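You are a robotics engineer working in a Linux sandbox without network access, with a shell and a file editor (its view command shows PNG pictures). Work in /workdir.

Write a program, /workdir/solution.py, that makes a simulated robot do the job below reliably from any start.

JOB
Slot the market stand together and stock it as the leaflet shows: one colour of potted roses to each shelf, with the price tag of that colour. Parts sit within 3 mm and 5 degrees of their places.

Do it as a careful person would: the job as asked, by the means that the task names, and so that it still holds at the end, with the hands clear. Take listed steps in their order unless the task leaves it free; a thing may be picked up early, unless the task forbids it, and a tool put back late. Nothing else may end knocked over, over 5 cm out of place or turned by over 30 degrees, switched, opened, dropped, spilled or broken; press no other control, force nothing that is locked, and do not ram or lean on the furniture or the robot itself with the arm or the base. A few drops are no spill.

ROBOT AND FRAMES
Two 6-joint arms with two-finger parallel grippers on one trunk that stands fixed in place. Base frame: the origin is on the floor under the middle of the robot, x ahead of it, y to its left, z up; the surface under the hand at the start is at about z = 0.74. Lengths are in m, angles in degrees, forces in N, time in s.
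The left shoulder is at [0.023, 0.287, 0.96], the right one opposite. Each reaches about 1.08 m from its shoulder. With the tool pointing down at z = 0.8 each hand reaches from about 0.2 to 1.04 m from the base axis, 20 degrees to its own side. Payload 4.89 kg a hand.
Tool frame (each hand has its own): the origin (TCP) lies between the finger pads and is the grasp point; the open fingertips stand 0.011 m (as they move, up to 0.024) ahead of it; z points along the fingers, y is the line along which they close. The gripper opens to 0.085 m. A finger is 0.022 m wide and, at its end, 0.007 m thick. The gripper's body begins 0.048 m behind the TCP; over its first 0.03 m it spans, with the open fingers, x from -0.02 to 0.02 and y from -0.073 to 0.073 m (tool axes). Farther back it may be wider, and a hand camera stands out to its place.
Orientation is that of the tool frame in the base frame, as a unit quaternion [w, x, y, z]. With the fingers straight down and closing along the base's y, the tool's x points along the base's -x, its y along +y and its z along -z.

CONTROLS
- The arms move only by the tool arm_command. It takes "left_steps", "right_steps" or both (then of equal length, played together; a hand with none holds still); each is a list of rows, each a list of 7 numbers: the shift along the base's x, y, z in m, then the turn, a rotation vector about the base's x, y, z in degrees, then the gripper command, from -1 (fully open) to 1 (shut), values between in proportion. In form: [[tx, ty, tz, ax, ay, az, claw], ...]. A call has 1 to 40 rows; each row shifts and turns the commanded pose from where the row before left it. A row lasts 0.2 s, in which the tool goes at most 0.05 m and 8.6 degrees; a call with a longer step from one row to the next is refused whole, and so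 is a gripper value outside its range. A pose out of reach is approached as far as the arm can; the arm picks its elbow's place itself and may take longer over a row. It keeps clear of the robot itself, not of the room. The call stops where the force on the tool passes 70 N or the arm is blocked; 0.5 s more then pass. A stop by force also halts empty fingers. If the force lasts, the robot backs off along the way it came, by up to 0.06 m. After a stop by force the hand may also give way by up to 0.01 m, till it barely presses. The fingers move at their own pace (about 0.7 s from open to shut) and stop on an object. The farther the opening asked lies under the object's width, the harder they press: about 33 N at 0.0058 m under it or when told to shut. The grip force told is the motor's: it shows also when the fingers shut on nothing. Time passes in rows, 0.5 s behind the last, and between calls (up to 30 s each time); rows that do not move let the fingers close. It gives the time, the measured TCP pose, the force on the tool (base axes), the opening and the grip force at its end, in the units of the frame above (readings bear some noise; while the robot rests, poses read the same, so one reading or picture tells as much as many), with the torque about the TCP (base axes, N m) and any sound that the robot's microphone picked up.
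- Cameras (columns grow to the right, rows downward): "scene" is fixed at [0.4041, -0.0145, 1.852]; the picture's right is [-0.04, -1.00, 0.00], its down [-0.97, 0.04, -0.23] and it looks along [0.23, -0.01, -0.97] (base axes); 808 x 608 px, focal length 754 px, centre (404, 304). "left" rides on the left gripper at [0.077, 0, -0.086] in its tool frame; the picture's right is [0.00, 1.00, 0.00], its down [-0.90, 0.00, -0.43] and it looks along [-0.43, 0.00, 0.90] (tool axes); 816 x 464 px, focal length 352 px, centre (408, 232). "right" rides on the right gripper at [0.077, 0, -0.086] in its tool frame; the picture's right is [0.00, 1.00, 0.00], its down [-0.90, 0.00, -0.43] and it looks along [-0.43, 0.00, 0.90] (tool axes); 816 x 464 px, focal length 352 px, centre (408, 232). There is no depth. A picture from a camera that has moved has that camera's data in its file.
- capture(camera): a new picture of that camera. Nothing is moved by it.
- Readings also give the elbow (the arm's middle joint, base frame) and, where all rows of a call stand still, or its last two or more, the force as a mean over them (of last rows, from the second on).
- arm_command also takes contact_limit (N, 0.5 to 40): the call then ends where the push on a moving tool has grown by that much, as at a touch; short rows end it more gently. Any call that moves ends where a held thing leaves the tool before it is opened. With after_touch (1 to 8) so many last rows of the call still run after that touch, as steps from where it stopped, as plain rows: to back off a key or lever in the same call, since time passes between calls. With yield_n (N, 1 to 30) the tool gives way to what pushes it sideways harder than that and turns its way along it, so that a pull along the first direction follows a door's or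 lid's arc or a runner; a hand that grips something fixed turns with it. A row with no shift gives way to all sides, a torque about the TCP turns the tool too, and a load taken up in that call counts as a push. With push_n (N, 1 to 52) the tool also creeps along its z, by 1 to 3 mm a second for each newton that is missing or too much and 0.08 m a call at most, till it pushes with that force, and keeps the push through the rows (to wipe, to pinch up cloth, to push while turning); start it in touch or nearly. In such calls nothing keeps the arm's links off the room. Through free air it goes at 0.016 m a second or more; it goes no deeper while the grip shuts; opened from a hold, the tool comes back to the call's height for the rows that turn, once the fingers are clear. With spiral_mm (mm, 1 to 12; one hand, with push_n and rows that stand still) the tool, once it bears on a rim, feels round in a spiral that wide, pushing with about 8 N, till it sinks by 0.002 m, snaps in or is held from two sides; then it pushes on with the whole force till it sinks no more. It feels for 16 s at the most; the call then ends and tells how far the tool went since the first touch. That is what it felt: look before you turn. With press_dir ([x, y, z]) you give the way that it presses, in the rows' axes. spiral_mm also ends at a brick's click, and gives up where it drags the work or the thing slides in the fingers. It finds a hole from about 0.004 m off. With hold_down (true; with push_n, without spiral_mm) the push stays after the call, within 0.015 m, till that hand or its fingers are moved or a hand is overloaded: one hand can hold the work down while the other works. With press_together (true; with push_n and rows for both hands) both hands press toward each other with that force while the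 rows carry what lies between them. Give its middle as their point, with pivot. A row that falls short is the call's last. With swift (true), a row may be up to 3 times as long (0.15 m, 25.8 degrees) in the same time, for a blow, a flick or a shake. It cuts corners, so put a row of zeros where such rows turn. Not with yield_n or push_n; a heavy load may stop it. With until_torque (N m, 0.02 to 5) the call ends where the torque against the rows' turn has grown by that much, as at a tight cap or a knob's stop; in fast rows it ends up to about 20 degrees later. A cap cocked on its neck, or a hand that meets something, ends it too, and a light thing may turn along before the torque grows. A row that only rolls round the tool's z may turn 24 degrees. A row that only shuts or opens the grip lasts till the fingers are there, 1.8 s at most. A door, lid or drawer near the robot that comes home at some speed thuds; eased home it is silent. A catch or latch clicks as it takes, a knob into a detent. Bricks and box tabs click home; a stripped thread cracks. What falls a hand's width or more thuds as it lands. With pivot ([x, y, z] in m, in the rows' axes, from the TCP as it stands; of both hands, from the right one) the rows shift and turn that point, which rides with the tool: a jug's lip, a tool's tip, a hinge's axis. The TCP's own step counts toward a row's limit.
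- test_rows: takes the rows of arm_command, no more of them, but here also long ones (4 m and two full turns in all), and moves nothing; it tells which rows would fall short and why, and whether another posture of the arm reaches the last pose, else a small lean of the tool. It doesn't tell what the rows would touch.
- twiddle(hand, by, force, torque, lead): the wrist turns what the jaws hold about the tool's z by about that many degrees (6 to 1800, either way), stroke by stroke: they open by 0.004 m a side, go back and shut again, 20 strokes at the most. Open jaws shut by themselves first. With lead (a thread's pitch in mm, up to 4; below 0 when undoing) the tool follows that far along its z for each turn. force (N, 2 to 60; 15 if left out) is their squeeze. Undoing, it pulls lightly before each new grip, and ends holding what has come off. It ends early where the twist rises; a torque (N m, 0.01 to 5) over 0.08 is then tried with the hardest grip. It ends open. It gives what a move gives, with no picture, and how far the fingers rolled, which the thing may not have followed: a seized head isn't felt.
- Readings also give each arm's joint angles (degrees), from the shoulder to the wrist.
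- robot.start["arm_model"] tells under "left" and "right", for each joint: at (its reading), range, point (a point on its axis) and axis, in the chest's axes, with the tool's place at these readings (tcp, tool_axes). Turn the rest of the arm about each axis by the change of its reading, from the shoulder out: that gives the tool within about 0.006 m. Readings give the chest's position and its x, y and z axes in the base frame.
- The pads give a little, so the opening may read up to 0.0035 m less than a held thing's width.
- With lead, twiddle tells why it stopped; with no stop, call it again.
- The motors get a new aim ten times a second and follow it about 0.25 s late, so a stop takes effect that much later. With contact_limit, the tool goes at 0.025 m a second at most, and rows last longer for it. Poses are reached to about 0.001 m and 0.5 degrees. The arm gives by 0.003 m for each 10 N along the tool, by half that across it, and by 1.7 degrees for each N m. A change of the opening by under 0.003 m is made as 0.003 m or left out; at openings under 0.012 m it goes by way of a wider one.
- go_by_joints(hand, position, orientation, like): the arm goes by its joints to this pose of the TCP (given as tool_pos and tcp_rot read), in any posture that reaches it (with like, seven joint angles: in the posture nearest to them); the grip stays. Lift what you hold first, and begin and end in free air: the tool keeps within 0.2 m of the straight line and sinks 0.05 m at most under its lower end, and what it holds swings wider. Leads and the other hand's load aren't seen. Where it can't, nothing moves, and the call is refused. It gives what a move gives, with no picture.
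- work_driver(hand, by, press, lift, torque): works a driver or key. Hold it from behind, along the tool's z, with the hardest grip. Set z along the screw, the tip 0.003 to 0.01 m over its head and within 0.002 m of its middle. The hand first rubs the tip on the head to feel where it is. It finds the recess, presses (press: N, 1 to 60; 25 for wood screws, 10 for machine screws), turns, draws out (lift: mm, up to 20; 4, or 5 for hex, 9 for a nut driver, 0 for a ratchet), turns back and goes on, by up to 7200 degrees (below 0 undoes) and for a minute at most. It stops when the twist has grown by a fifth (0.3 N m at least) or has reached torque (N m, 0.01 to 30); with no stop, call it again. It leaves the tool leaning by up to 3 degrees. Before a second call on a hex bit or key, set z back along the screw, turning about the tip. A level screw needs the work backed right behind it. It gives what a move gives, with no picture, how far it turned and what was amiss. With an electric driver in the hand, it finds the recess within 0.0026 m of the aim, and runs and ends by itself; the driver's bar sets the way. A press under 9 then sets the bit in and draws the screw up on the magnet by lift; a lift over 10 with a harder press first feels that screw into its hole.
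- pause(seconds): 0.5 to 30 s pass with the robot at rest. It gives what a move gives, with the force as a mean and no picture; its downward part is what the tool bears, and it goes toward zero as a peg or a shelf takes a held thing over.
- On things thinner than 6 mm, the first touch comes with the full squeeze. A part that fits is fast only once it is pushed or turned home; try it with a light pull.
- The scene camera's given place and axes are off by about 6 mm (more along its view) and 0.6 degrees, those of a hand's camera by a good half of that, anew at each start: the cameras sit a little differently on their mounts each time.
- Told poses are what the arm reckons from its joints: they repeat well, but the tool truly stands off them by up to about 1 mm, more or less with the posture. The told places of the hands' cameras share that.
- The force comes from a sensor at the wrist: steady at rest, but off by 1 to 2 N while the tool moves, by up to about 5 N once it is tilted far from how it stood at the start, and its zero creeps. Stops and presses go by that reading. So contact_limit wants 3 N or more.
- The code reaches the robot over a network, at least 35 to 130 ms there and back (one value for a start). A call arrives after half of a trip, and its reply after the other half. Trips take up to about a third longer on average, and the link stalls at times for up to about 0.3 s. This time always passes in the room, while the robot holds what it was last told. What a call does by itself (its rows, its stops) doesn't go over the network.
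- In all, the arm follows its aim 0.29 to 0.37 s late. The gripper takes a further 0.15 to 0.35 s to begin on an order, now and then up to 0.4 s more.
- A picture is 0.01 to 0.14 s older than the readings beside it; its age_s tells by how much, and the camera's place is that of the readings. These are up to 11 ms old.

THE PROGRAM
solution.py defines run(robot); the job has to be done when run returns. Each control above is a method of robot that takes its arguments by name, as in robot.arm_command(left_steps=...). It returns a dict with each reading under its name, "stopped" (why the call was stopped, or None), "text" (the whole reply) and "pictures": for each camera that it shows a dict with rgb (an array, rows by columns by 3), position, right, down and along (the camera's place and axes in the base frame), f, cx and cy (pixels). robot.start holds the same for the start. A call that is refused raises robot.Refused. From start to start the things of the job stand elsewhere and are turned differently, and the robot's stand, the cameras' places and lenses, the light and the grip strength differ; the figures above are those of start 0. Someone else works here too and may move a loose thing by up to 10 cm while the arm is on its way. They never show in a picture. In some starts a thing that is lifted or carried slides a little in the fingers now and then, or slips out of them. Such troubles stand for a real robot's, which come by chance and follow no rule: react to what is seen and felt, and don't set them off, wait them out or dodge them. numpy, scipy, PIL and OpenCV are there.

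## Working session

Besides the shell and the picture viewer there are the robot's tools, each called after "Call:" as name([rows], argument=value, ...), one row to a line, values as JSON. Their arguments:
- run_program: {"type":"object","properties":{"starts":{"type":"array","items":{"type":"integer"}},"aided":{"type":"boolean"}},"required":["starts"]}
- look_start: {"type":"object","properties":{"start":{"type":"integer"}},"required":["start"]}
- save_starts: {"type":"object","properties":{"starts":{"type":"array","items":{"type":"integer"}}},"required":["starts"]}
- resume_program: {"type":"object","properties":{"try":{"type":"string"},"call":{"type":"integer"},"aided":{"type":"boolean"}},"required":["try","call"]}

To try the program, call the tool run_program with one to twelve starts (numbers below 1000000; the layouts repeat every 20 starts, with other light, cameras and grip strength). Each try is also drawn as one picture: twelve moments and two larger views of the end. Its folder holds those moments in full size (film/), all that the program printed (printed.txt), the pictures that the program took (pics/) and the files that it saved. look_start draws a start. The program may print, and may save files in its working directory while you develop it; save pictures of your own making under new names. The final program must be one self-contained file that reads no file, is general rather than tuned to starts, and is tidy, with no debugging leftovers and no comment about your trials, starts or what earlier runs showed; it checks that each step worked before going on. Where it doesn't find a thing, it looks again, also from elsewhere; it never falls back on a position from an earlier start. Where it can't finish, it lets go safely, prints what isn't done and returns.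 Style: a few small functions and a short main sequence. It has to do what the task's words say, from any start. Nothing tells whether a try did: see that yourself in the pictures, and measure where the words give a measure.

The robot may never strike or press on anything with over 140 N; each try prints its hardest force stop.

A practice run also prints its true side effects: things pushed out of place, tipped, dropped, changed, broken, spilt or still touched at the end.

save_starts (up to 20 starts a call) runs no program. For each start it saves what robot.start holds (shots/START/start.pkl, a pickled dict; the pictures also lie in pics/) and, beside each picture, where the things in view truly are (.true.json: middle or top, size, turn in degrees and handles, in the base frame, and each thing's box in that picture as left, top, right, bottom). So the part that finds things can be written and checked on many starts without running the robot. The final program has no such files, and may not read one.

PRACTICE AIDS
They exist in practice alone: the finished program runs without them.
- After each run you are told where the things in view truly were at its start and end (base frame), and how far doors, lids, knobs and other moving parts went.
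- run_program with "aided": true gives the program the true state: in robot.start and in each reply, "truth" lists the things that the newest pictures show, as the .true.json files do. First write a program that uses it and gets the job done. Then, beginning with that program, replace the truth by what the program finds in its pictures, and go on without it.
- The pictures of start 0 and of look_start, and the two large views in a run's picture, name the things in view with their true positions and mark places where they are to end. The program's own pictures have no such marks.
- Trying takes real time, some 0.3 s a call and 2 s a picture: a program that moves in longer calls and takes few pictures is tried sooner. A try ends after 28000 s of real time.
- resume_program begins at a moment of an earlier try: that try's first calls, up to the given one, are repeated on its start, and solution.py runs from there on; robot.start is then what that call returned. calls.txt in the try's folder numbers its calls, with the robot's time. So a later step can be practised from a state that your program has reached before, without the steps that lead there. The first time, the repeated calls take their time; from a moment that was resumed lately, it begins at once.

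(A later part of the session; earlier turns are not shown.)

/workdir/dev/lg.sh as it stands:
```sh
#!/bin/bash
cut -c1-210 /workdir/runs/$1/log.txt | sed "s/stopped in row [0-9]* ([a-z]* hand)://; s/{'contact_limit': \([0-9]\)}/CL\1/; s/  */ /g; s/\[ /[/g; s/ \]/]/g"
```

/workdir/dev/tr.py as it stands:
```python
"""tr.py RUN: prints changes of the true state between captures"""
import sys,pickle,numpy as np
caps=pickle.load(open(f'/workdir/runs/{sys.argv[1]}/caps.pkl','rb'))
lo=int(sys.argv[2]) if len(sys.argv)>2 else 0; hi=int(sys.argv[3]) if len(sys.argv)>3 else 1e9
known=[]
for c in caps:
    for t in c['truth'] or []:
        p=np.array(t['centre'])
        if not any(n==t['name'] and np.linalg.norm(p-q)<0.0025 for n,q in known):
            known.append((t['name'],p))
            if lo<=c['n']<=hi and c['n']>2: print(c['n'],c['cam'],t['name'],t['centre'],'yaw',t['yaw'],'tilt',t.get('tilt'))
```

View /workdir/start0/pics/000_scene.png

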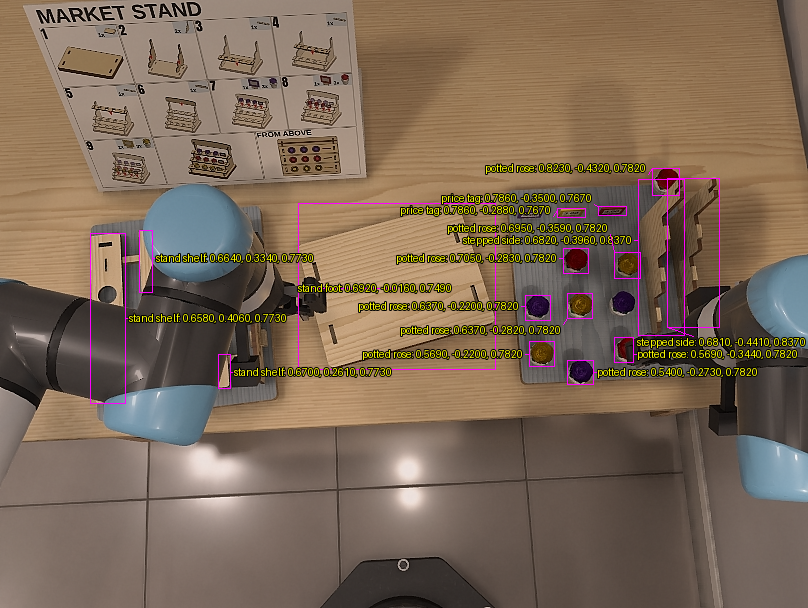

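```bash
cd /workdir; dev/lg.sh 014_start13 | awk -F'[][ ]' '$2>=30 && $2<=200' | cut -c1-190 | head -150
```

```text
[30 46] capture right #7 gap 85.2
[32 48] capture right #8 gap 85.2
[32 48] fit FOOT 5 q=0.89 d [0.97 4.24 0.49 0. 0. -0.28] at [715. -125.4 758.5 -90.2] [-3.78 1.12 9.75 -0.05 0.3 0.43]
[32 48] fit FOOT 6 q=0.91 d [0. 0.02 -0.05 0. 0. 0.13] at [715. -125.4 758.4 -90.1] [-3.86 1.29 9.78 -0.02 0.33 0.31]
[32 48] fit SHELF 15 q=0.71 d [0.61 -0.31 0.31 0. 0. 0.65] at [670.6 201.7 770.3 5.9] 
[32 48] fit SHELF 15 q=0.68 d [-0.84 -0.45 0.2 0. 0. 0.58] at [678.2 129.5 770.2 5.8] 
[32 48] fit SHELF 15 q=0.73 d [-1.2 0.18 0.07 0. 0. 0.7] at [662.8 274.1 770.1 6.] 
[32 48] fit SHELF 15 q=0.51 d [0.74 -1.74 0.28 0. 0. -0.14] at [621.1 269.7 770.3 -174.1] 
[32 48] fit SIGN 15 q=0.62 d [6.24 0.21 0.26 0. 0. -0.05] at [685.2 61.8 758.3 5.8] 
[32 48] fit SIGN 15 q=0.61 d [-7.77 0.21 0.26 0. 0. -0.05] at [685.2 61.8 758.3 5.8] 
[32 48] fit SIDE 15 q=0.74 d [-0.03 -0.41 1.12 0. 0. -0.21] at [687.6 -491. 759.1 -81.5] 
[32 48] fit SIDE 15 q=0.79 d [-0.57 0.19 1.33 0. 0. -0.22] at [694.1 -535.4 759.3 -81.5] 
[32 48] stock 15 31s {'yellow rose': [[552, -335, 758, 0], [592, -696, 756, 87, 'LYING 87'], [698, -454, 758, 0]], 'red rose': [[696, -385, 758, 0], [835, -494, 758, 0]], 'purple rose': [[60
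[32 48] ===== side [-110. 0. 0.]
[32 48] plan 0.0 right at [694. -535. 758. -82.] grasp [0. 29. 104. 0. -0. 90.] tool [723. -531. 862. 0. -0. 8.]
[34 66] capture right #9 gap 20.1
[34 66] fit SIDE 1 q=0.72 d [0.15 0.3 0.3 0. 0. -0.12] at [694.4 -535.5 758.3 -81.7] 
[35 70] r 14 CL6 [723.3 -531.3 862.6] F [0. 0.3 0.9] M [-0.05 0. 0.01] gap 20.1 
[36 72] r 1 [723.2 -531.3 862.6] F [0. 0. 0.8] M [-0.02 -0.02 0.01] gap 6.0 
[38 77] capture right #10 gap 6.0
[38 77] fit held SIDE 1 q=0.86 d [0.03 -0.07 0. -0.05 -0. 0.01] at [694.6 -15.2 955.3 -180.] 
[38 77] fit held SIDE 1 q=0.78 d [-2.94 0.09 3.01 -0. 3.21 -0.09] at [697.5 -15. 952.3 -179.9] 
[38 77] fit stand 1 q=0.93 d [-0.16 -0.33 0.7 -0.03 -0.11 0.] at [714.7 -125.2 758.7 -90.1] 
[40 82] r 15 CL5 [745. -15.3 879.1] F [-0.1 0.4 0.2] M [-0.05 -0.01 0.01] gap 6.0 
[40 82] insert err [0.96 -0.31 16.73 0.04 -0.14 0.08]
[41 83] r 8 CL4 e [0.2 0.3 10.2 0. -0. 0.1] F [-0.8 0.4 -0.3] M [-0.04 0. -0.01] gap 6.0 TOUCH
[42 84] r 1 e [0.5 -0.5 8.2 0.2 0.1 -0.] F [-0.8 0.6 0.] M [0.04 0.07 -0.04] gap 6.0 
[43 86] r 5 CL4 e [0.5 -0. 0.3 0. -0. 0.1] F [-0.5 0.3 1.8] M [-0.01 -0.01 -0.03] gap 6.0 TOUCH
[43 86] inserted [0.46 -0.01 0.33 0.04 -0.03 0.08]
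[44 88] r 1 [744.5 -15. 862.7] F [0.1 0.3 0.9] M [-0.05 0.01 -0.01] gap 20.1 
[47 91] capture right #11 gap 20.1
[47 91] fit stand 1 q=0.93 d [0.26 0.59 0.5 -0. 0.05 -0.09] at [715.3 -125.5 758.5 -90.2] 
[47 91] fit SIDE 1 q=0.94 d [0.04 -0.06 -0.18 -0.07 -0.14 -0.04] at [715.6 -15.5 758.2 -90.2] 
[47 91] ===== side [110. 0. 0.]
[47 91] plan 0.0 right at [688. -491. 758. -82.] grasp [0. 29. 104. 0. -0. 90.] tool [716. -487. 862. 0. -0. 8.]
[49 94] capture right #12 gap 20.1
[49 94] fit SIDE 1 q=0.77 d [0.07 0.42 0.38 0. 0. -0.12] at [688. -491. 758.4 -81.6] 
[50 97] r 14 CL6 [717.5 -487.4 862.2] F [0.1 -0.3 1.] M [0.03 0.01 0.] gap 20.1 
[51 99] r 1 [717.4 -487.4 862.2] F [-0.2 -0.1 1.1] M [0.05 0.01 -0.01] gap 6.0 
[53 101] capture right #13 gap 6.0
[53 101] fit held SIDE 1 q=0.74 d [0.17 -0.08 -0.02 -0.16 0.02 -0.07] at [694.6 -235.7 954.4 179.9] 
[53 101] fit held SIDE 1 q=0.71 d [-0.88 -0.08 -0.51 -0.18 1.58 -0.16] at [695.7 -235.7 954.9 -180.] 
[53 101] fit stand 1 q=0.90 d [-0.06 0.22 0.6 -0.09 0.02 0.03] at [715.5 -125.4 758.6 -90.2] 
[55 106] r 15 CL5 [745.3 -236.1 878.4] F [0. 0.1 0.3] M [-0.02 0. 0.01] gap 6.0 
[55 106] insert err [-0.09 -0.76 16.25 -0.03 0.13 0.11]
[56 109] r 8 CL4 e [-0.1 -0.3 0.3 -0. -0.2 0.1] F [-1.1 1.1 2.8] M [0.05 -0.01 0.03] gap 6.0 
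[56 109] inserted [-0.09 -0.26 0.25 -0.03 -0.21 0.11]
[57 110] r 1 [745.4 -235.7 861.2] F [-0.2 0.2 0.8] M [-0.03 -0.02 0.] gap 20.1 
[60 113] capture right #14 gap 20.1
[60 113] fit stand 1 q=0.91 d [0.25 0.04 0.24 -0. -0.09 0.1] at [715.5 -125.7 758.2 -90.1] 
[60 113] fit SIDE 1 q=0.91 d [0.04 -0. 0.03 0.01 0.08 -0.04] at [715.4 -235.7 758.5 -90.1] 
[60 113] ===== shelf [0. -62. 26.]
[60 113] plan 0.5 left at [678. 129. 770. 6.] grasp [-0. 0. 19. 0. -0. 0.] tool [678. 129. 789. 0. -0. 6.]
[63 120] capture left #8 gap 58.5
[63 120] fit SHELF 1 q=0.84 d [0.11 -0.43 -0.95 0. 0. 0.24] at [678.4 129.1 769.1 6.1] 
[64 123] l 14 CL6 [678.5 129.5 789.5] F [-0.6 0. 0.1] M [-0.03 -0.1 -0.03] gap 58.5 
[65 125] l 1 [678.5 129.5 789.7] F [-0.5 -0.1 0.] M [0.01 -0.09 -0.01] gap 44.7 
[67 130] capture left #9 gap 44.7
[67 130] fit held SHELF 1 q=0.82 d [0.27 -0.19 0.13 0.05 -0.04 -0.05] at [653.1 -76.8 891.5 90.1] 
[67 130] fit held SHELF 1 q=0.81 d [0.28 -0.18 0.17 0.08 -0.1 -0.05] at [653.2 -76.8 891.4 90.1] 
[67 130] fit stand 1 q=0.82 d [0.3 0.7 -0.56 0.15 0.14 0.23] at [716.2 -126. 757.4 -89.8] 
[69 135] l 15 CL5 [653.8 -127.3 816.5] F [-0.1 0.1 0.] M [-0.03 -0.01 -0.02] gap 44.7 
[69 135] insert err [-0.58 -0.72 12.83 -0.13 -0.01 -0.04]
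[70 137] l 7 CL4 e [-0.4 -0.8 7.3 -0.3 -0. -0.] F [0.4 0.1 0.3] M [-0.04 0.02 0.] gap 44.7 TOUCHi
[71 138] l 1 e [-0.4 0.1 7.3 -0.1 -0.2 -0.1] F [-0.8 -0.5 3.7] M [-0.29 -0.02 -0.04] gap 44.7 
[72 139] l 1 e [0.5 -0.1 7.3 -0.1 -0.1 -0.3] F [-2.3 -0.2 4.1] M [-0.26 -0.04 -0.09] gap 44.7 
[73 140] l 1 e [0.4 0.5 7.1 -0.1 -0.1 -0.1] F [-1.2 -1. 3.7] M [-0.25 0. -0.06] gap 44.7 
[74 141] l 1 e [-0.7 1.7 4.7 0.5 -0. -0.] F [-0.3 -0.4 -0.3] M [0.04 -0.03 0.01] gap 44.7 
[75 142] l 4 CL4 e [-0.7 1.4 -0.2 0.4 -0.2 -0.] F [-0.3 -0.1 2.5] M [-0.11 -0.04 -0.03] gap 44.7 
[75 142] inserted [-0.68 1.38 -0.17 0.35 -0.17 -0.04]
[76 144] l 1 [653.8 -125.2 802.6] F [0.2 0.3 0.] M [-0.07 0.02 -0.02] gap 57.9 
[79 148] capture left #10 gap 57.9
[79 148] fit stand 1 q=0.78 d [-0.14 -0.15 -0.72 -0.08 -0.02 -0.02] at [716.1 -125.8 757.3 -89.8] 
[79 148] fit SHELF 1 q=0.81 d [-0.29 0.05 -0.12 0.07 -0.01 -0.04] at [654.1 -125.7 783.2 -89.9] 
[79 148] ===== shelf [0. -12. 62.]
[79 148] plan 0.5 left at [671. 202. 770. 6.] grasp [-0. 0. 19. 0. -0. 0.] tool [671. 202. 789. 0. -0. 6.]
[81 152] capture left #11 gap 57.9
[81 152] fit SHELF 1 q=0.83 d [0.29 0.01 -0.83 0. 0. 0.13] at [670.9 201.8 769.2 6.1] 
[82 155] l 13 CL6 [670.6 202. 788.2] F [0.1 0.3 0.1] M [-0.05 0.02 0.] gap 57.9 
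[83 158] l 1 [670.6 202. 788.3] F [0. 0. 0.] M [0.01 -0.09 -0.01] gap 44.7 
[85 162] capture left #12 gap 44.7
[85 162] fit held SHELF 1 q=0.87 d [0.52 -0.19 0.34 0.03 -0.12 0.04] at [704.4 -75.7 925.5 90.5] 
[85 162] fit held SHELF 1 q=0.87 d [0.55 -0.19 0.47 0.02 -0.35 0.06] at [704.5 -75.7 925.4 90.5] 
[85 162] fit stand 1 q=0.82 d [-0.06 0.27 -0.78 0.19 -0.04 -0.13] at [716.3 -125.8 757.2 -90.] 
[87 167] l 15 CL5 [705.2 -125.3 850.9] F [0. -0.1 -0.3] M [0. 0.01 0.] gap 44.7 
[87 167] insert err [0.86 0.5 12.63 0. -0.08 0.1]
[88 169] l 7 CL4 e [0.7 0.4 7.3 0.1 -0. -0.1] F [0. 0.2 0.5] M [0.04 0.03 -0.05] gap 44.7 TOUCHi
[89 170] l 1 e [-0.4 -0.1 5.4 0.3 -0.1 0.1] F [0. 0.3 0.] M [-0.03 0.03 0.01] gap 44.7 
[90 171] l 4 CL4 e [-0.2 -0.1 0.1 -0.2 0.1 0.] F [-0.1 0.8 2.9] M [-0.19 0.14 0.02] gap 44.7 
[90 171] inserted [-0.24 -0.1 0.13 -0.16 0.08 0.01]
[91 173] l 1 [704. -125.8 837.2] F [0.2 0.6 0.3] M [-0.08 0.05 -0.02] gap 57.9 
[94 178] capture left #13 gap 57.9
[94 178] fit stand 1 q=0.76 d [0.32 -0.07 -0.83 -0.14 0.05 0.05] at [716.3 -126.1 757.2 -89.9] 
[94 178] fit SHELF 1 q=0.79 d [0.39 0.09 0.08 -0.04 -0.03 -0.03] at [704.4 -126.5 819.2 -90.] 
[94 178] ===== shelf [0. 38. 98.]
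[94 178] plan 0.5 left at [663. 274. 770. 6.] grasp [-0. 0. 19. 0. -0. 0.] tool [663. 274. 789. 0. -0. 6.]
[96 182] capture left #14 gap 57.9
[96 182] fit SHELF 1 q=0.81 d [0.62 0.36 -0.78 0. 0. 0.09] at [663.4 274.5 769.2 6.1] 
[97 185] l 14 CL6 [663.6 274.5 788.8] F [-0.3 0.3 0.5] M [-0.06 -0.05 -0.01] gap 57.9 
[98 188] l 1 [663.6 274.5 789.] F [-0.4 0.3 0.1] M [-0.07 -0.06 -0.02] gap 44.7 
[100 192] capture left #15 gap 44.7
[100 192] fit held SHELF 1 q=0.84 d [0.36 -0.18 0.4 0.04 -0.01 0.11] at [755. -76.8 962.2 90.3] 
[100 192] fit held SHELF 1 q=0.83 d [0.35 -0.17 0.49 0.08 -0.05 0.11] at [755. -76.8 962.1 90.3] 
[100 192] fit stand 1 q=0.78 d [-0.16 0.02 -0.97 0.04 -0.04 -0.] at [716.3 -125.9 757. -89.9] 
[102 197] l 15 CL5 [754.8 -126. 887.5] F [0.1 0. 0.2] M [0. 0.03 0.02] gap 44.7 
[102 197] insert err [0.4 0.4 12.48 0.11 -0.01 0.31]
[103 199] l 7 CL4 e [0.2 0.1 7. 0. -0.1 0.2] F [-1. 0.2 0.6] M [-0.09 -0.02 -0.07] gap 44.7 TOUCHi
[104 200] l 1 e [0.1 -0.1 5.9 -0.3 0.1 0.1] F [-1.7 0.6 2.6] M [-0.31 0.03 -0.11] gap 44.7 
[105 201] l 1 e [0.6 -0.1 6.1 -0.3 0.1 -0.] F [-3.6 0. 2.5] M [-0.14 0.17 -0.07] gap 44.7 
[106 202] l 1 e [0.8 0.6 6. -0.4 -0.2 -0.1] F [-2.6 0.1 2.6] M [-0.23 0.14 -0.09] gap 44.7 
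[107 203] l 1 e [0.2 1.2 5.7 -0.5 -0.3 0.1] F [-1.1 -0.1 1.8] M [-0.25 0.08 -0.02] gap 44.7 
[108 204] l 1 e [-0.7 0.7 4.1 0.1 -0.2 0.1] F [0. 0.1 -0.3] M [-0.03 0. -0.01] gap 44.7 
[109 205] l 4 CL4 e [-0.6 0.5 0.3 0.2 -0.3 0.1] F [0.1 0.1 3.1] M [0.08 0.1 0.] gap 44.7 
[109 205] inserted [-0.6 0.5 0.28 0.19 -0.25 0.15]
[110 206] l 1 [753.7 -125.8 873.5] F [-0.4 0.2 0.4] M [-0.06 -0.05 -0.01] gap 57.9 
[113 210] capture left #16 gap 57.9
[113 210] fit stand 1 q=0.80 d [-0.16 0.13 -0.9 -0.04 0.02 0.01] at [716.4 -125.8 757.1 -89.9] 
[113 210] fit SHELF 1 q=0.89 d [0.37 -0.33 0.06 0.05 0.09 0.09] at [754.1 -126. 855.2 -89.8] 
[113 210] ===== sign [0. 76. 146.]
[113 210] plan 1.1 left at [685. 62. 758. 6.] grasp [-54. 0. 51. 0. -15. 0.] tool [631. 56. 809. 1. -15. 6.]
[115 213] capture left #17 gap 20.1
[115 213] fit SIGN 1 q=0.77 d [-0.02 -0.42 0.01 0. 0. 0.3] at [685.2 61.4 758. 6.1] 
[116 216] l 14 CL6 [631.5 55.5 809.9] F [0.3 0. 0.6] M [-0.02 0.06 0.] gap 20.1 
[117 218] l 1 [631.4 55.8 809.8] F [0.3 1.5 0.5] M [0.03 0.1 0.05] gap 6.0 
[119 222] capture left #18 gap 6.0
[119 222] fit held SIGN 1 q=0.98 d [-0.19 -0.31 0.01 -0.12 -0.01 -0.08] at [792.2 -24.8 1058.5 89.9] 
[119 222] fit held SIGN 1 q=0.59 d [-5.1 -0.91 -10.41 -1.01 9.66 -0.53] at [791.6 -26.9 1069.8 90.5] 
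[119 222] fit stand 1 q=0.79 d [0.2 0.34 -0.64 0.23 0.04 -0.04] at [716.8 -126. 757.4 -90.] 
[121 228] l 15 CL5 [791.9 -72.2 984.5] F [0.4 0. 0.] M [0.07 0.05 -0.01] gap 6.0 
[121 228] insert err [-0.37 -0.62 28.52 0.09 0.03 -0.07]
[122 230] l 13 CL4 e [-0.3 -0.1 9.5 0.4 0. -0.1] F [0.1 -0.5 0.7] M [0.15 -0.01 0.04] gap 6.0 TOUCH
[123 231] l 1 e [-0.3 0.2 9.7 0.1 0. -0.1] F [0. -0.3 4.4] M [0.36 0.05 0.02] gap 6.0 
[124 232] l 1 e [0.2 0.2 9.4 0.2 0.1 0.] F [-1.6 -0.4 5.3] M [0.4 0.08 0.04] gap 6.0 
[125 233] l 1 e [0.3 0.3 9.4 0.2 0.1 0.] F [-1.3 -0.4 5.5] M [0.41 0.1 0.02] gap 6.0 
[126 234] l 1 e [-0.1 0.7 9.5 0.1 0. 0.] F [-0.5 -0.5 4.1] M [0.35 0.02 0.05] gap 6.0 
[127 235] l 1 e [-0.5 0.2 9.5 0.1 -0.1 -0.] F [0.6 -0.4 5.] M [0.33 0. 0.04] gap 6.0 
[128 236] l 1 e [-0.4 -1.1 9.2 0. -0.1 -0.1] F [0.3 0.1 3.5] M [0.25 0. 0.] gap 6.0 
[129 237] l 1 e [0.3 -1.1 9.3 0. 0.1 -0.1] F [-1.5 -0.2 3.5] M [0.29 0.07 0.] gap 6.0 
[130 238] l 1 e [0.1 -0.4 9.5 -0.1 0.2 -0.1] F [-1.5 -0.1 3.7] M [0.24 0.1 0.01] gap 6.0 
[131 239] l 1 e [1.2 -0.5 9.5 -0.1 0.2 -0.1] F [-1.7 0. 3.3] M [0.24 0.15 -0.01] gap 6.0 
[132 240] l 1 e [0.7 1. 9.2 0. 0.1 -0.1] F [-1.3 -0.6 4.1] M [0.35 0.11 -0.02] gap 6.0 
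[133 241] l 1 e [0.1 1.9 9.4 -0.1 0. 0.] F [-0.6 -0.3 3.9] M [0.28 0.07 -0.01] gap 6.0 
[134 242] l 1 e [-1. 0.8 6.7 -0.3 -0. 0.1] F [2.2 -1. 0.] M [0.16 -0.07 -0.02] gap 6.0 
[135 243] l 5 CL4 e [-0.8 1.3 -0.3 -0.4 0. 0.] F [0.5 -0.6 2.4] M [0.09 0.03 0.04] gap 6.0 
[135 243] inserted [-0.77 1.28 -0.28 -0.4 0.04 0.01]
[136 245] l 1 [790.7 -70.6 954.] F [0.4 -0.4 0.5] M [0.1 0.07 -0.03] gap 20.1 
[139 248] capture left #19 gap 20.1
[139 248] fit stand 1 q=0.78 d [0. -0.7 -1. -0.1 -0.11 0.04] at [716.1 -126. 757. -89.9] 
[139 248] fit SIGN 1 q=0.95 d [-0.13 0.11 -0.01 -0.07 -0.1 -0.08] at [791.9 -125.5 903.1 -90.] 
[142 254] capture right #15 gap 20.1
```

View /workdir/runs/014_start13/film.png

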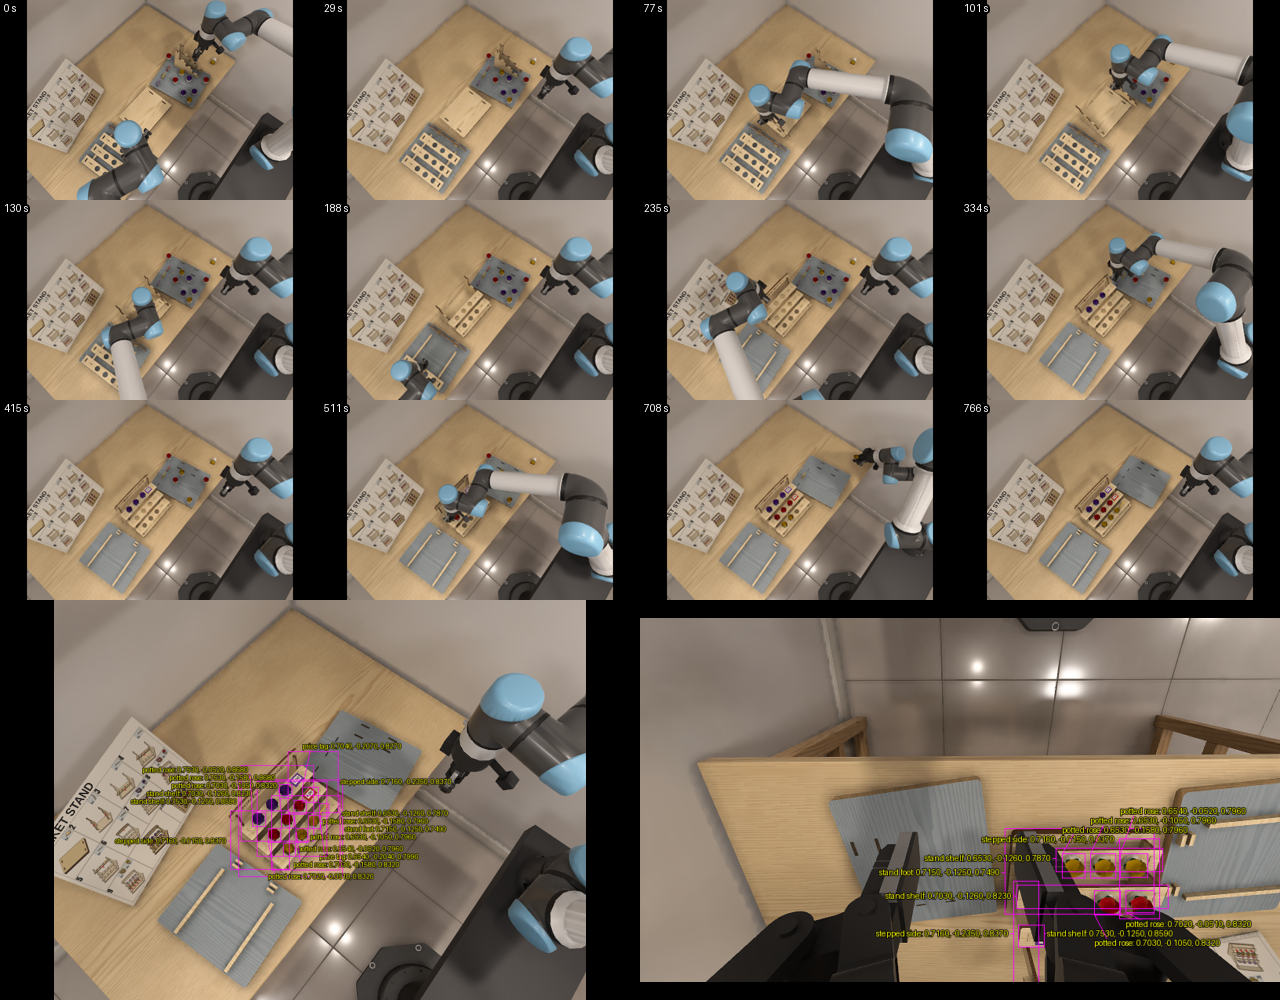

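```bash
cd /workdir; for r in 8 15 2 0; do echo "== $r"; dev/lg.sh 014_start$r | awk '/===== purple/{exit} {print}' | grep -E "=====|insert| e \[" | awk '/ e \[/{n++; if(n==1)f=$0; l=$0; next} /inserted/{print "   n=" n, "first:", substr(f,index(f," e [")), "| end", substr($0,index($0,"inserted")+8); n=0; next} /=====/{printf "%s", $4}' | cut -c1-200; done
```

```text
== 8
side   n=1 first:  e [0.6 0.3 -0.1 0.2 -0. 0.1] F [-0.2 -1.6 3.3] M [0.11 0.08 -0.02] gap 6.0  | end  [0.62 0.34 -0.12 0.2 -0.02 0.14]
side   n=3 first:  e [0.6 0.2 9.7 -0.2 -0. -0.2] F [0.1 -0.2 -0.9] M [0.05 0. 0.] gap 6.0 TOUCH | end  [0.41 -0.1 -0.01 0.01 -0.05 0.17]
shelf   n=15 first:  e [0.4 -0.2 3.3 -0. -0.2 -0.1] F [0.1 0.4 0.9] M [-0.04 0.06 0.] gap 44.9 TOUCHi | end  [-1.33 -0.14 -0.46 -0.03 0.19 -0.18]
shelf   n=1 first:  e [0. -0.5 0. -0.1 0.3 -0.1] F [0. 1.8 1.5] M [-0.12 -0.03 0.03] gap 44.9  | end  [0.04 -0.52 0. -0.09 0.32 -0.06]
shelf   n=25 first:  e [0.9 0.4 7.5 0. -0.1 -0.1] F [-0.3 0.8 0.9] M [-0.13 -0.03 -0.02] gap 44.9 TOUCHi | end  [-4.54 0.26 -1.17 -0.06 0.15 0.17]
sign   n=1 first:  e [-0.3 0.5 0. 0.1 0. -0.1] F [0.3 1. 2.5] M [-0.02 -0.05 0.04] gap 6.0  | end  [-0.26 0.45 0.04 0.05 0.03 -0.13]
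== 15
side   n=1 first:  e [0.5 0.2 -0.3 -0. -0.1 -0.] F [0.1 0.2 0.7] M [-0.07 0. 0.] gap 5.9 TOUCH | end  [0.51 0.24 -0.35 -0.01 -0.1 -0.03]
side   n=1 first:  e [0.1 0.2 0. 0.2 -0.1 -0.] F [0.2 0.2 1.5] M [0. 0.1 0.] gap 5.9 TOUCH | end  [0.07 0.17 0. 0.2 -0.08 -0.04]
shelf   n=13 first:  e [-0.4 -1. 8. -0.1 -0. -0.2] F [0.3 0.1 0.3] M [-0.05 0.01 0.02] gap 44.8 TOUCHi | end  [0.5 2.32 -0.04 -0.17 -0.11 0.08]
shelf   n=15 first:  e [-0. -0.3 7.4 0.1 -0.1 0.] F [0. 0.2 0.3] M [-0.01 -0.04 0.] gap 44.8 TOUCHi | end  [-0.02 1.53 -0.58 -0.33 0. 0.04]
shelf   n=11 first:  e [0.2 -0. 7.2 0.2 -0. 0.3] F [0.7 0.3 0.3] M [-0.08 0. 0.05] gap 44.8 TOUCHi | end  [1.05 0.07 -0.07 -0.3 -0.03 -0.3]
sign   n=1 first:  e [0.2 0.5 0.3 0.1 -0.1 0.1] F [0.3 0.4 2.6] M [0.17 -0.01 -0.01] gap 5.9  | end  [0.2 0.51 0.34 0.06 -0.06 0.07]
== 2
side   n=8 first:  e [-0.4 -0.2 10.3 0. 0. 0.2] F [0.8 -1.4 0.3] M [-0.01 0.18 -0.03] gap 6.0 TOUCH | end  [-0.16 -0.39 0.1 -0.08 -0.03 -0.32]
side   n=3 first:  e [0.1 0.3 10. -0.2 0. 0.1] F [1. -1.4 -0.4] M [-0.18 0.32 0.09] gap 6.0 TOUCH | end  [-0.36 0.19 0.08 0.22 -0.09 -0.18]
shelf   n=1 first:  e [0.3 -0.4 0.4 0.1 -0.1 0.1] F [-0.5 -0.4 3.1] M [0.03 -0.08 0.01] gap 44.8  | end  [0.29 -0.37 0.38 0.14 -0.08 0.09]
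shelf   n=1 first:  e [-0.3 -0. 0.2 0.1 -0.2 0.1] F [-0.2 0.4 0.7] M [-0.03 -0.07 0.] gap 44.8  | end  [-0.29 -0.01 0.2 0.11 -0.23 0.1]
shelf   n=1 first:  e [-0.2 -0.1 0.1 0.1 -0.2 -0.] F [0.2 0.2 0.7] M [0. 0.09 0.06] gap 44.8  | end  [-0.2 -0.1 0.1 0.06 -0.2 -0.]
sign   n=1 first:  e [0.1 -0. -0.1 -0.3 -0.1 0.1] F [0.1 -0.2 -0.1] M [0.02 -0.02 0.] gap 6.0  | end  [0.07 -0.04 -0.06 -0.25 -0.08 0.15]
== 0
side   n=1 first:  e [-0. -0.1 0.3 0.2 -0.1 -0.] F [0.4 0.1 1.8] M [-0.06 0.07 0.02] gap 5.9  | end  [-0.02 -0.13 0.3 0.17 -0.11 -0.04]
side   n=3 first:  e [0.4 -0.1 10. 0.1 0. -0.2] F [0.2 -0.5 -0.8] M [0.05 0.1 0.] gap 5.9 TOUCH | end  [-0.23 0.04 0.28 0.07 -0.07 -0.16]
shelf   n=1 first:  e [0.6 -0.8 -0. 0.1 -0.1 0.2] F [0.3 -0.2 0.1] M [0. 0.03 0.] gap 44.8  | end  [0.64 -0.79 -0.03 0.13 -0.14 0.18]
shelf   n=1 first:  e [0.3 0.2 -0. 0.1 -0.1 -0.1] F [-0.2 0.4 0.9] M [-0.01 0. 0.07] gap 44.8  | end  [0.26 0.17 -0.01 0.11 -0.09 -0.12]
shelf   n=1 first:  e [0.4 0.7 0.2 0.1 0.1 0.1] F [0. 0.3 1.4] M [-0.06 -0.03 -0.01] gap 44.8  | end  [0.44 0.65 0.16 0.07 0.08 0.1]
sign   n=1 first:  e [0.3 0.4 0.3 -0.1 0. -0.1] F [0.3 0.2 1.2] M [0.1 0.04 0.02] gap 5.9  | end  [0.28 0.35 0.32 -0.1 0.01 -0.06]
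```

```bash
cd /workdir; dev/lg.sh 014_start8 | awk '/===== shelf/{n++} n==1||n==3{print} /===== sign/{exit}' | cut -c1-130; python3 dev/tr.py 014_start8 0 150 | head -20
```

```text
[62 126] ===== shelf [0. -62. 26.]
[62 126] plan 0.0 left at [675. 447. 770. 1.] grasp [-0. 0. 19. 0. -0. 0.] tool [675. 447. 789. 0. -0. 1.]
[65 133] capture left #9 gap 58.4
[65 133] fit SHELF 1 q=0.83 d [0.05 -0.07 -0.54 0. 0. 0.01] at [674.8 447.4 769.5 1.] 
[66 136] l 13 CL6 [675.6 446.8 788.5] F [0.1 0.6 0.4] M [-0.07 0.03 0.01] gap 58.4 
[67 138] l 1 [675.6 446.8 788.6] F [0.1 0.7 0.4] M [-0.08 0.03 0.] gap 44.9 
[69 143] capture left #10 gap 44.9
[69 143] fit held SHELF 1 q=0.76 d [0.91 -0.21 -0.1 0.08 0.07 0.16] at [657.7 -3. 889.9 180.] 
[69 143] fit held SHELF 1 q=0.76 d [0.88 -0.18 -0.16 0.17 0.18 0.16] at [657.7 -3. 890. 179.9] 
[69 143] fit stand 1 q=0.77 d [0.71 0.99 -0.94 -0. 0.18 0.08] at [707.1 61.5 757.1 0.] 
[71 148] l 15 CL5 [709.6 -0.4 814.8] F [0.4 0.9 0.1] M [-0.13 0.05 0.02] gap 44.9 
[71 148] insert err [0.57 -0.14 12.14 -0.03 -0.15 -0.18]
[72 150] l 7 CL4 e [0.4 -0.2 3.3 -0. -0.2 -0.1] F [0.1 0.4 0.9] M [-0.04 0.06 0.] gap 44.9 TOUCHi
[73 151] l 1 e [0.4 -0.2 3.2 0.1 -0.2 -0.1] F [-0.6 0.3 4.4] M [0.05 0.06 0.02] gap 44.9 
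[74 152] l 1 e [0.7 -0.1 3.3 -0. -0.2 -0.2] F [-1.6 -1.2 4.6] M [0.02 0.05 0.02] gap 44.9 
[75 153] l 1 e [0.5 0.3 3.2 -0. -0.2 -0.2] F [-0.4 -1.6 4.2] M [-0.02 0.05 -0.02] gap 44.9 
[76 154] l 1 e [0.2 0.4 3.1 -0. -0.2 -0.2] F [0.8 -0.9 4.] M [-0.02 0.12 -0.02] gap 44.9 
[77 155] l 1 e [-0.5 0.6 3.2 0.1 -0.2 -0.2] F [0.7 0.9 4.6] M [0. 0.1 -0.01] gap 44.9 
[78 156] l 1 e [-0.1 -0.3 3.2 0.2 -0.2 -0.2] F [0.1 2.5 4.4] M [0.03 0.02 0.01] gap 44.9 
[79 157] l 1 e [0.5 -0.4 3.1 0.2 -0.2 -0.1] F [-1. 2. 4.6] M [0.04 0.03 0.01] gap 44.9 
[80 158] l 1 e [0.7 -0.3 3.2 0.1 -0.2 -0.1] F [-2.1 -0.8 4.6] M [0. 0.05 0.06] gap 44.9 
[81 159] l 1 e [1. -0.3 3.2 0.1 -0.2 -0.1] F [-4.1 0.8 4.9] M [0.01 0. 0.02] gap 44.9 
[82 160] l 1 e [0.9 0.6 3.3 -0.1 -0.2 -0.3] F [-1.9 -2.1 3.8] M [-0.04 0.05 -0.08] gap 44.9 
[83 161] l 1 e [0.4 1.2 3.1 -0.1 -0.2 -0.4] F [0.6 -3.3 3.3] M [-0.04 0.06 -0.1] gap 44.9 
[84 162] l 1 e [-1. 1.1 3.1 -0.1 -0.3 -0.3] F [2. -0.7 3.7] M [-0.08 0.1 -0.1] gap 44.9 
[85 163] l 1 e [-2.1 -0. 1.2 -0. -0.4 -0.1] F [0.3 0.5 0.9] M [-0.05 -0.09 0.01] gap 44.9 
[86 164] l 2 CL4 e [-1.3 -0.1 -0.5 -0. 0.2 -0.2] F [0.5 0.5 2.3] M [0.01 -0.17 0.03] gap 44.9 
[86 164] inserted [-1.33 -0.14 -0.46 -0.03 0.19 -0.18]
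[87 166] l 1 [706.6 -0.3 801.4] F [0.4 0.6 0.1] M [-0.06 0.08 0.] gap 58.4 
[90 169] capture left #11 gap 58.4
[90 169] fit stand 1 q=0.76 d [-0.05 -0.07 -0.71 0.05 -0.06 -0.05] at [707.1 61.4 757.3 -0.] 
[90 169] fit SHELF 1 q=0.76 d [-0.25 0.06 -0.15 0.24 0.07 -0.] at [706.8 -0.5 783.1 -0.] 
[103 194] ===== shelf [0. 38. 98.]
[103 194] plan 0.0 left at [677. 302. 770. 1.] grasp [-0. 0. 19. 0. -0. 0.] tool [677. 302. 789. 0. -0. 1.]
[105 197] capture left #15 gap 58.4
[105 197] fit SHELF 1 q=0.82 d [0.15 0.13 -0.71 0. 0. -0.01] at [677.2 301.7 769.3 1.] 
[106 201] l 14 CL6 [677.5 301.6 789.5] F [0.4 0.8 0.] M [-0.08 0.07 0.02] gap 58.4 
[107 203] l 1 [677.5 301.6 789.6] F [0.2 0.6 0.4] M [-0.05 0.09 0.02] gap 44.9 
[109 206] capture left #16 gap 44.9
[109 206] fit held SHELF 1 q=0.83 d [0.96 -0.19 0.11 0.09 -0. -0.] at [657.9 98.7 963.5 -180.] 
[109 206] fit held SHELF 1 q=0.82 d [0.97 -0.15 0.13 0.19 -0.03 -0.01] at [657.9 98.8 963.5 -180.] 
[109 206] fit stand 1 q=0.76 d [0.07 0.15 -0.54 0.01 -0.01 0.04] at [707.1 61.2 757.5 -0.1] 
[111 211] l 15 CL5 [708.9 99.3 889.] F [0. 0.6 -0.1] M [-0.08 0. 0.01] gap 44.9 
[111 211] insert err [0.36 0.06 13.33 0.16 -0.08 -0.06]
[112 213] l 7 CL4 e [0.9 0.4 7.5 0. -0.1 -0.1] F [-0.3 0.8 0.9] M [-0.13 -0.03 -0.02] gap 44.9 TOUCHi
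[113 214] l 1 e [0.6 0.2 7.5 0.2 -0.1 -0.1] F [0. 2.7 4.1] M [-0.08 0.03 -0.03] gap 44.9 
[114 215] l 1 e [0.6 0.1 7.5 0.2 -0.1 -0.1] F [0. 2.4 4.] M [-0.07 0.03 -0.03] gap 44.9 
[115 216] l 1 e [-0. 0.3 7.3 0. -0.1 -0.1] F [-0.1 -0.1 3.7] M [-0.13 0.03 0.] gap 44.9 
[116 217] l 1 e [-0.9 0.4 7.3 0. -0.1 -0.1] F [0. 0.2 4.] M [-0.13 0.04 -0.04] gap 44.9 
[117 218] l 1 e [-1.3 0.2 7.3 0.2 -0.1 -0.1] F [0.3 2.9 4.2] M [-0.12 0.09 -0.07] gap 44.9 
[118 219] l 1 e [-0.9 -0.7 7.3 0.2 -0.1 -0.1] F [0.3 2.7 3.9] M [-0.1 0.06 -0.01] gap 44.9 
[119 220] l 1 e [0.2 -0.9 7. 0.2 -0.1 -0.1] F [0.4 2.6 4.2] M [-0.11 0.08 -0.03] gap 44.9 
[120 221] l 1 e [0.4 -0.9 7. 0. -0.1 -0.1] F [0.3 1.7 3.6] M [-0.14 0.07 -0.02] gap 44.9 
[121 222] l 1 e [1.7 -0.5 7.2 -0.1 -0.1 -0.1] F [-0.6 -0.3 3.6] M [-0.13 0. -0.03] gap 44.9 
[122 223] l 1 e [1. 0.7 7.1 0. -0.1 -0.1] F [-0.1 -0.7 3.9] M [-0.14 0.06 -0.02] gap 44.9 
[123 224] l 1 e [-0.2 1.4 7.1 -0.1 -0.2 -0.1] F [0.3 -0.9 3.6] M [-0.09 0.06 -0.04] gap 44.9 
[124 225] l 1 e [-1.4 1.4 6.7 0. -0.2 -0.1] F [0.7 1.5 3.7] M [-0.15 0.1 -0.02] gap 44.9 
[125 226] l 1 e [-2.5 0.4 6.9 0.2 -0.2 -0.1] F [0.7 2.8 3.8] M [-0.12 0.12 -0.01] gap 44.9 
[126 227] l 1 e [-1.8 -1.1 7.2 0.3 -0.2 0.1] F [0.3 4.5 3.8] M [-0.06 0.08 0.04] gap 44.9 
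[127 228] l 1 e [0.4 -1.8 6.8 0.1 -0.1 0.2] F [0.2 2.1 3.8] M [0. -0.06 0.03] gap 44.9 
[128 229] l 1 e [1.2 -2.3 6.7 -0.1 0.2 0.2] F [-0.5 0.7 3.7] M [-0.02 -0.01 0.01] gap 44.9 
[129 230] l 1 e [2.1 -1.3 6.8 -0.2 0.2 0.1] F [0.1 -1. 2.7] M [-0.03 0.13 0.01] gap 44.9 
[130 231] l 1 e [2.4 -0.8 6.6 -0.2 0.2 -0.1] F [-0.3 -0.5 3.9] M [-0.06 0.03 -0.05] gap 44.9 
[131 232] l 1 e [2.2 1.9 6.4 -0.2 0.3 0.1] F [-0.1 -0.8 2.4] M [-0.06 0.05 -0.01] gap 44.9 
[132 233] l 1 e [0.6 2.9 6.2 -0.2 0.3 0.1] F [0. -0.1 2.1] M [-0.12 0.06 0.02] gap 44.9 
[133 234] l 1 e [-1.3 3.2 6. -0.2 0.3 0.2] F [0.5 0.4 3.1] M [-0.13 0.07 -0.01] gap 44.9 
[134 235] l 1 e [-3.2 3.1 6.4 -0.1 0.3 0.1] F [0.7 1.8 2.6] M [-0.05 0.1 -0.02] gap 44.9 
[135 236] l 1 e [-4.3 0.1 4.9 -0.1 0.2 0.1] F [0. 1.5 -1.1] M [-0.08 -0.02 0.01] gap 44.9 
[136 238] l 4 CL4 e [-4.5 0.3 -1.2 -0.1 0.2 0.2] F [-0.1 0.8 0.1] M [-0.07 -0.02 0.02] gap 44.9 
[136 238] inserted [-4.54 0.26 -1.17 -0.06 0.15 0.17]
[137 239] l 1 [704. 99.5 874.5] F [0. 0.7 -0.3] M [-0.08 0.01 0.01] gap 58.4 
[140 242] capture left #17 gap 58.4
[140 242] fit stand 1 q=0.67 d [-0.1 -0.27 -0.41 0.07 0.06 -0.03] at [707. 61. 757.6 -0.1] 
[140 242] fit SHELF 1 q=0.71 d [-0.43 -0. -0.33 -0.36 0.21 0.05] at [706.8 98.7 855.4 -0.] 
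[140 242] ===== sign [0. 76. 146.]
3 left stand foot [0.706, 0.061, 0.749] yaw 180.0 tilt 0
3 left stepped side [0.675, -0.335, 0.837] yaw -90.0 tilt 0
3 left stepped side [0.675, -0.38, 0.837] yaw -90.0 tilt 0
3 left stand shelf [0.674, 0.448, 0.773] yaw 1.0 tilt 0
3 left potted rose [0.63, -0.222, 0.782] yaw -90.0 tilt 0
3 left potted rose [0.542, -0.147, 0.782] yaw -125.0 tilt 0
3 left potted rose [0.799, -0.363, 0.782] yaw -88.0 tilt 0
3 left price tag [0.779, -0.228, 0.767] yaw -90.0 tilt 0
3 left stand shelf [0.675, 0.375, 0.773] yaw 1.0 tilt 0
3 left potted rose [0.577, -0.301, 0.782] yaw -87.0 tilt 0
3 left potted rose [0.698, -0.16, 0.782] yaw -90.0 tilt 0
3 left potted rose [0.698, -0.222, 0.782] yaw -90.0 tilt 0
3 left price tag [0.779, -0.29, 0.767] yaw -90.0 tilt 0
3 left stand shelf [0.676, 0.302, 0.773] yaw 1.0 tilt 0
3 left potted rose [0.611, -0.163, 0.782] yaw 2.0 tilt 0
3 left potted rose [0.536, -0.23, 0.782] yaw 58.0 tilt 0
40 right stepped side [0.597, 0.013, 0.929] yaw 0.0 tilt 0
47 right stepped side [0.596, 0.063, 0.837] yaw 0.0 tilt 0
53 right stepped side [0.816, 0.014, 0.93] yaw 0.0 tilt 0
62 right stepped side [0.816, 0.063, 0.837] yaw 0.0 tilt 0
```

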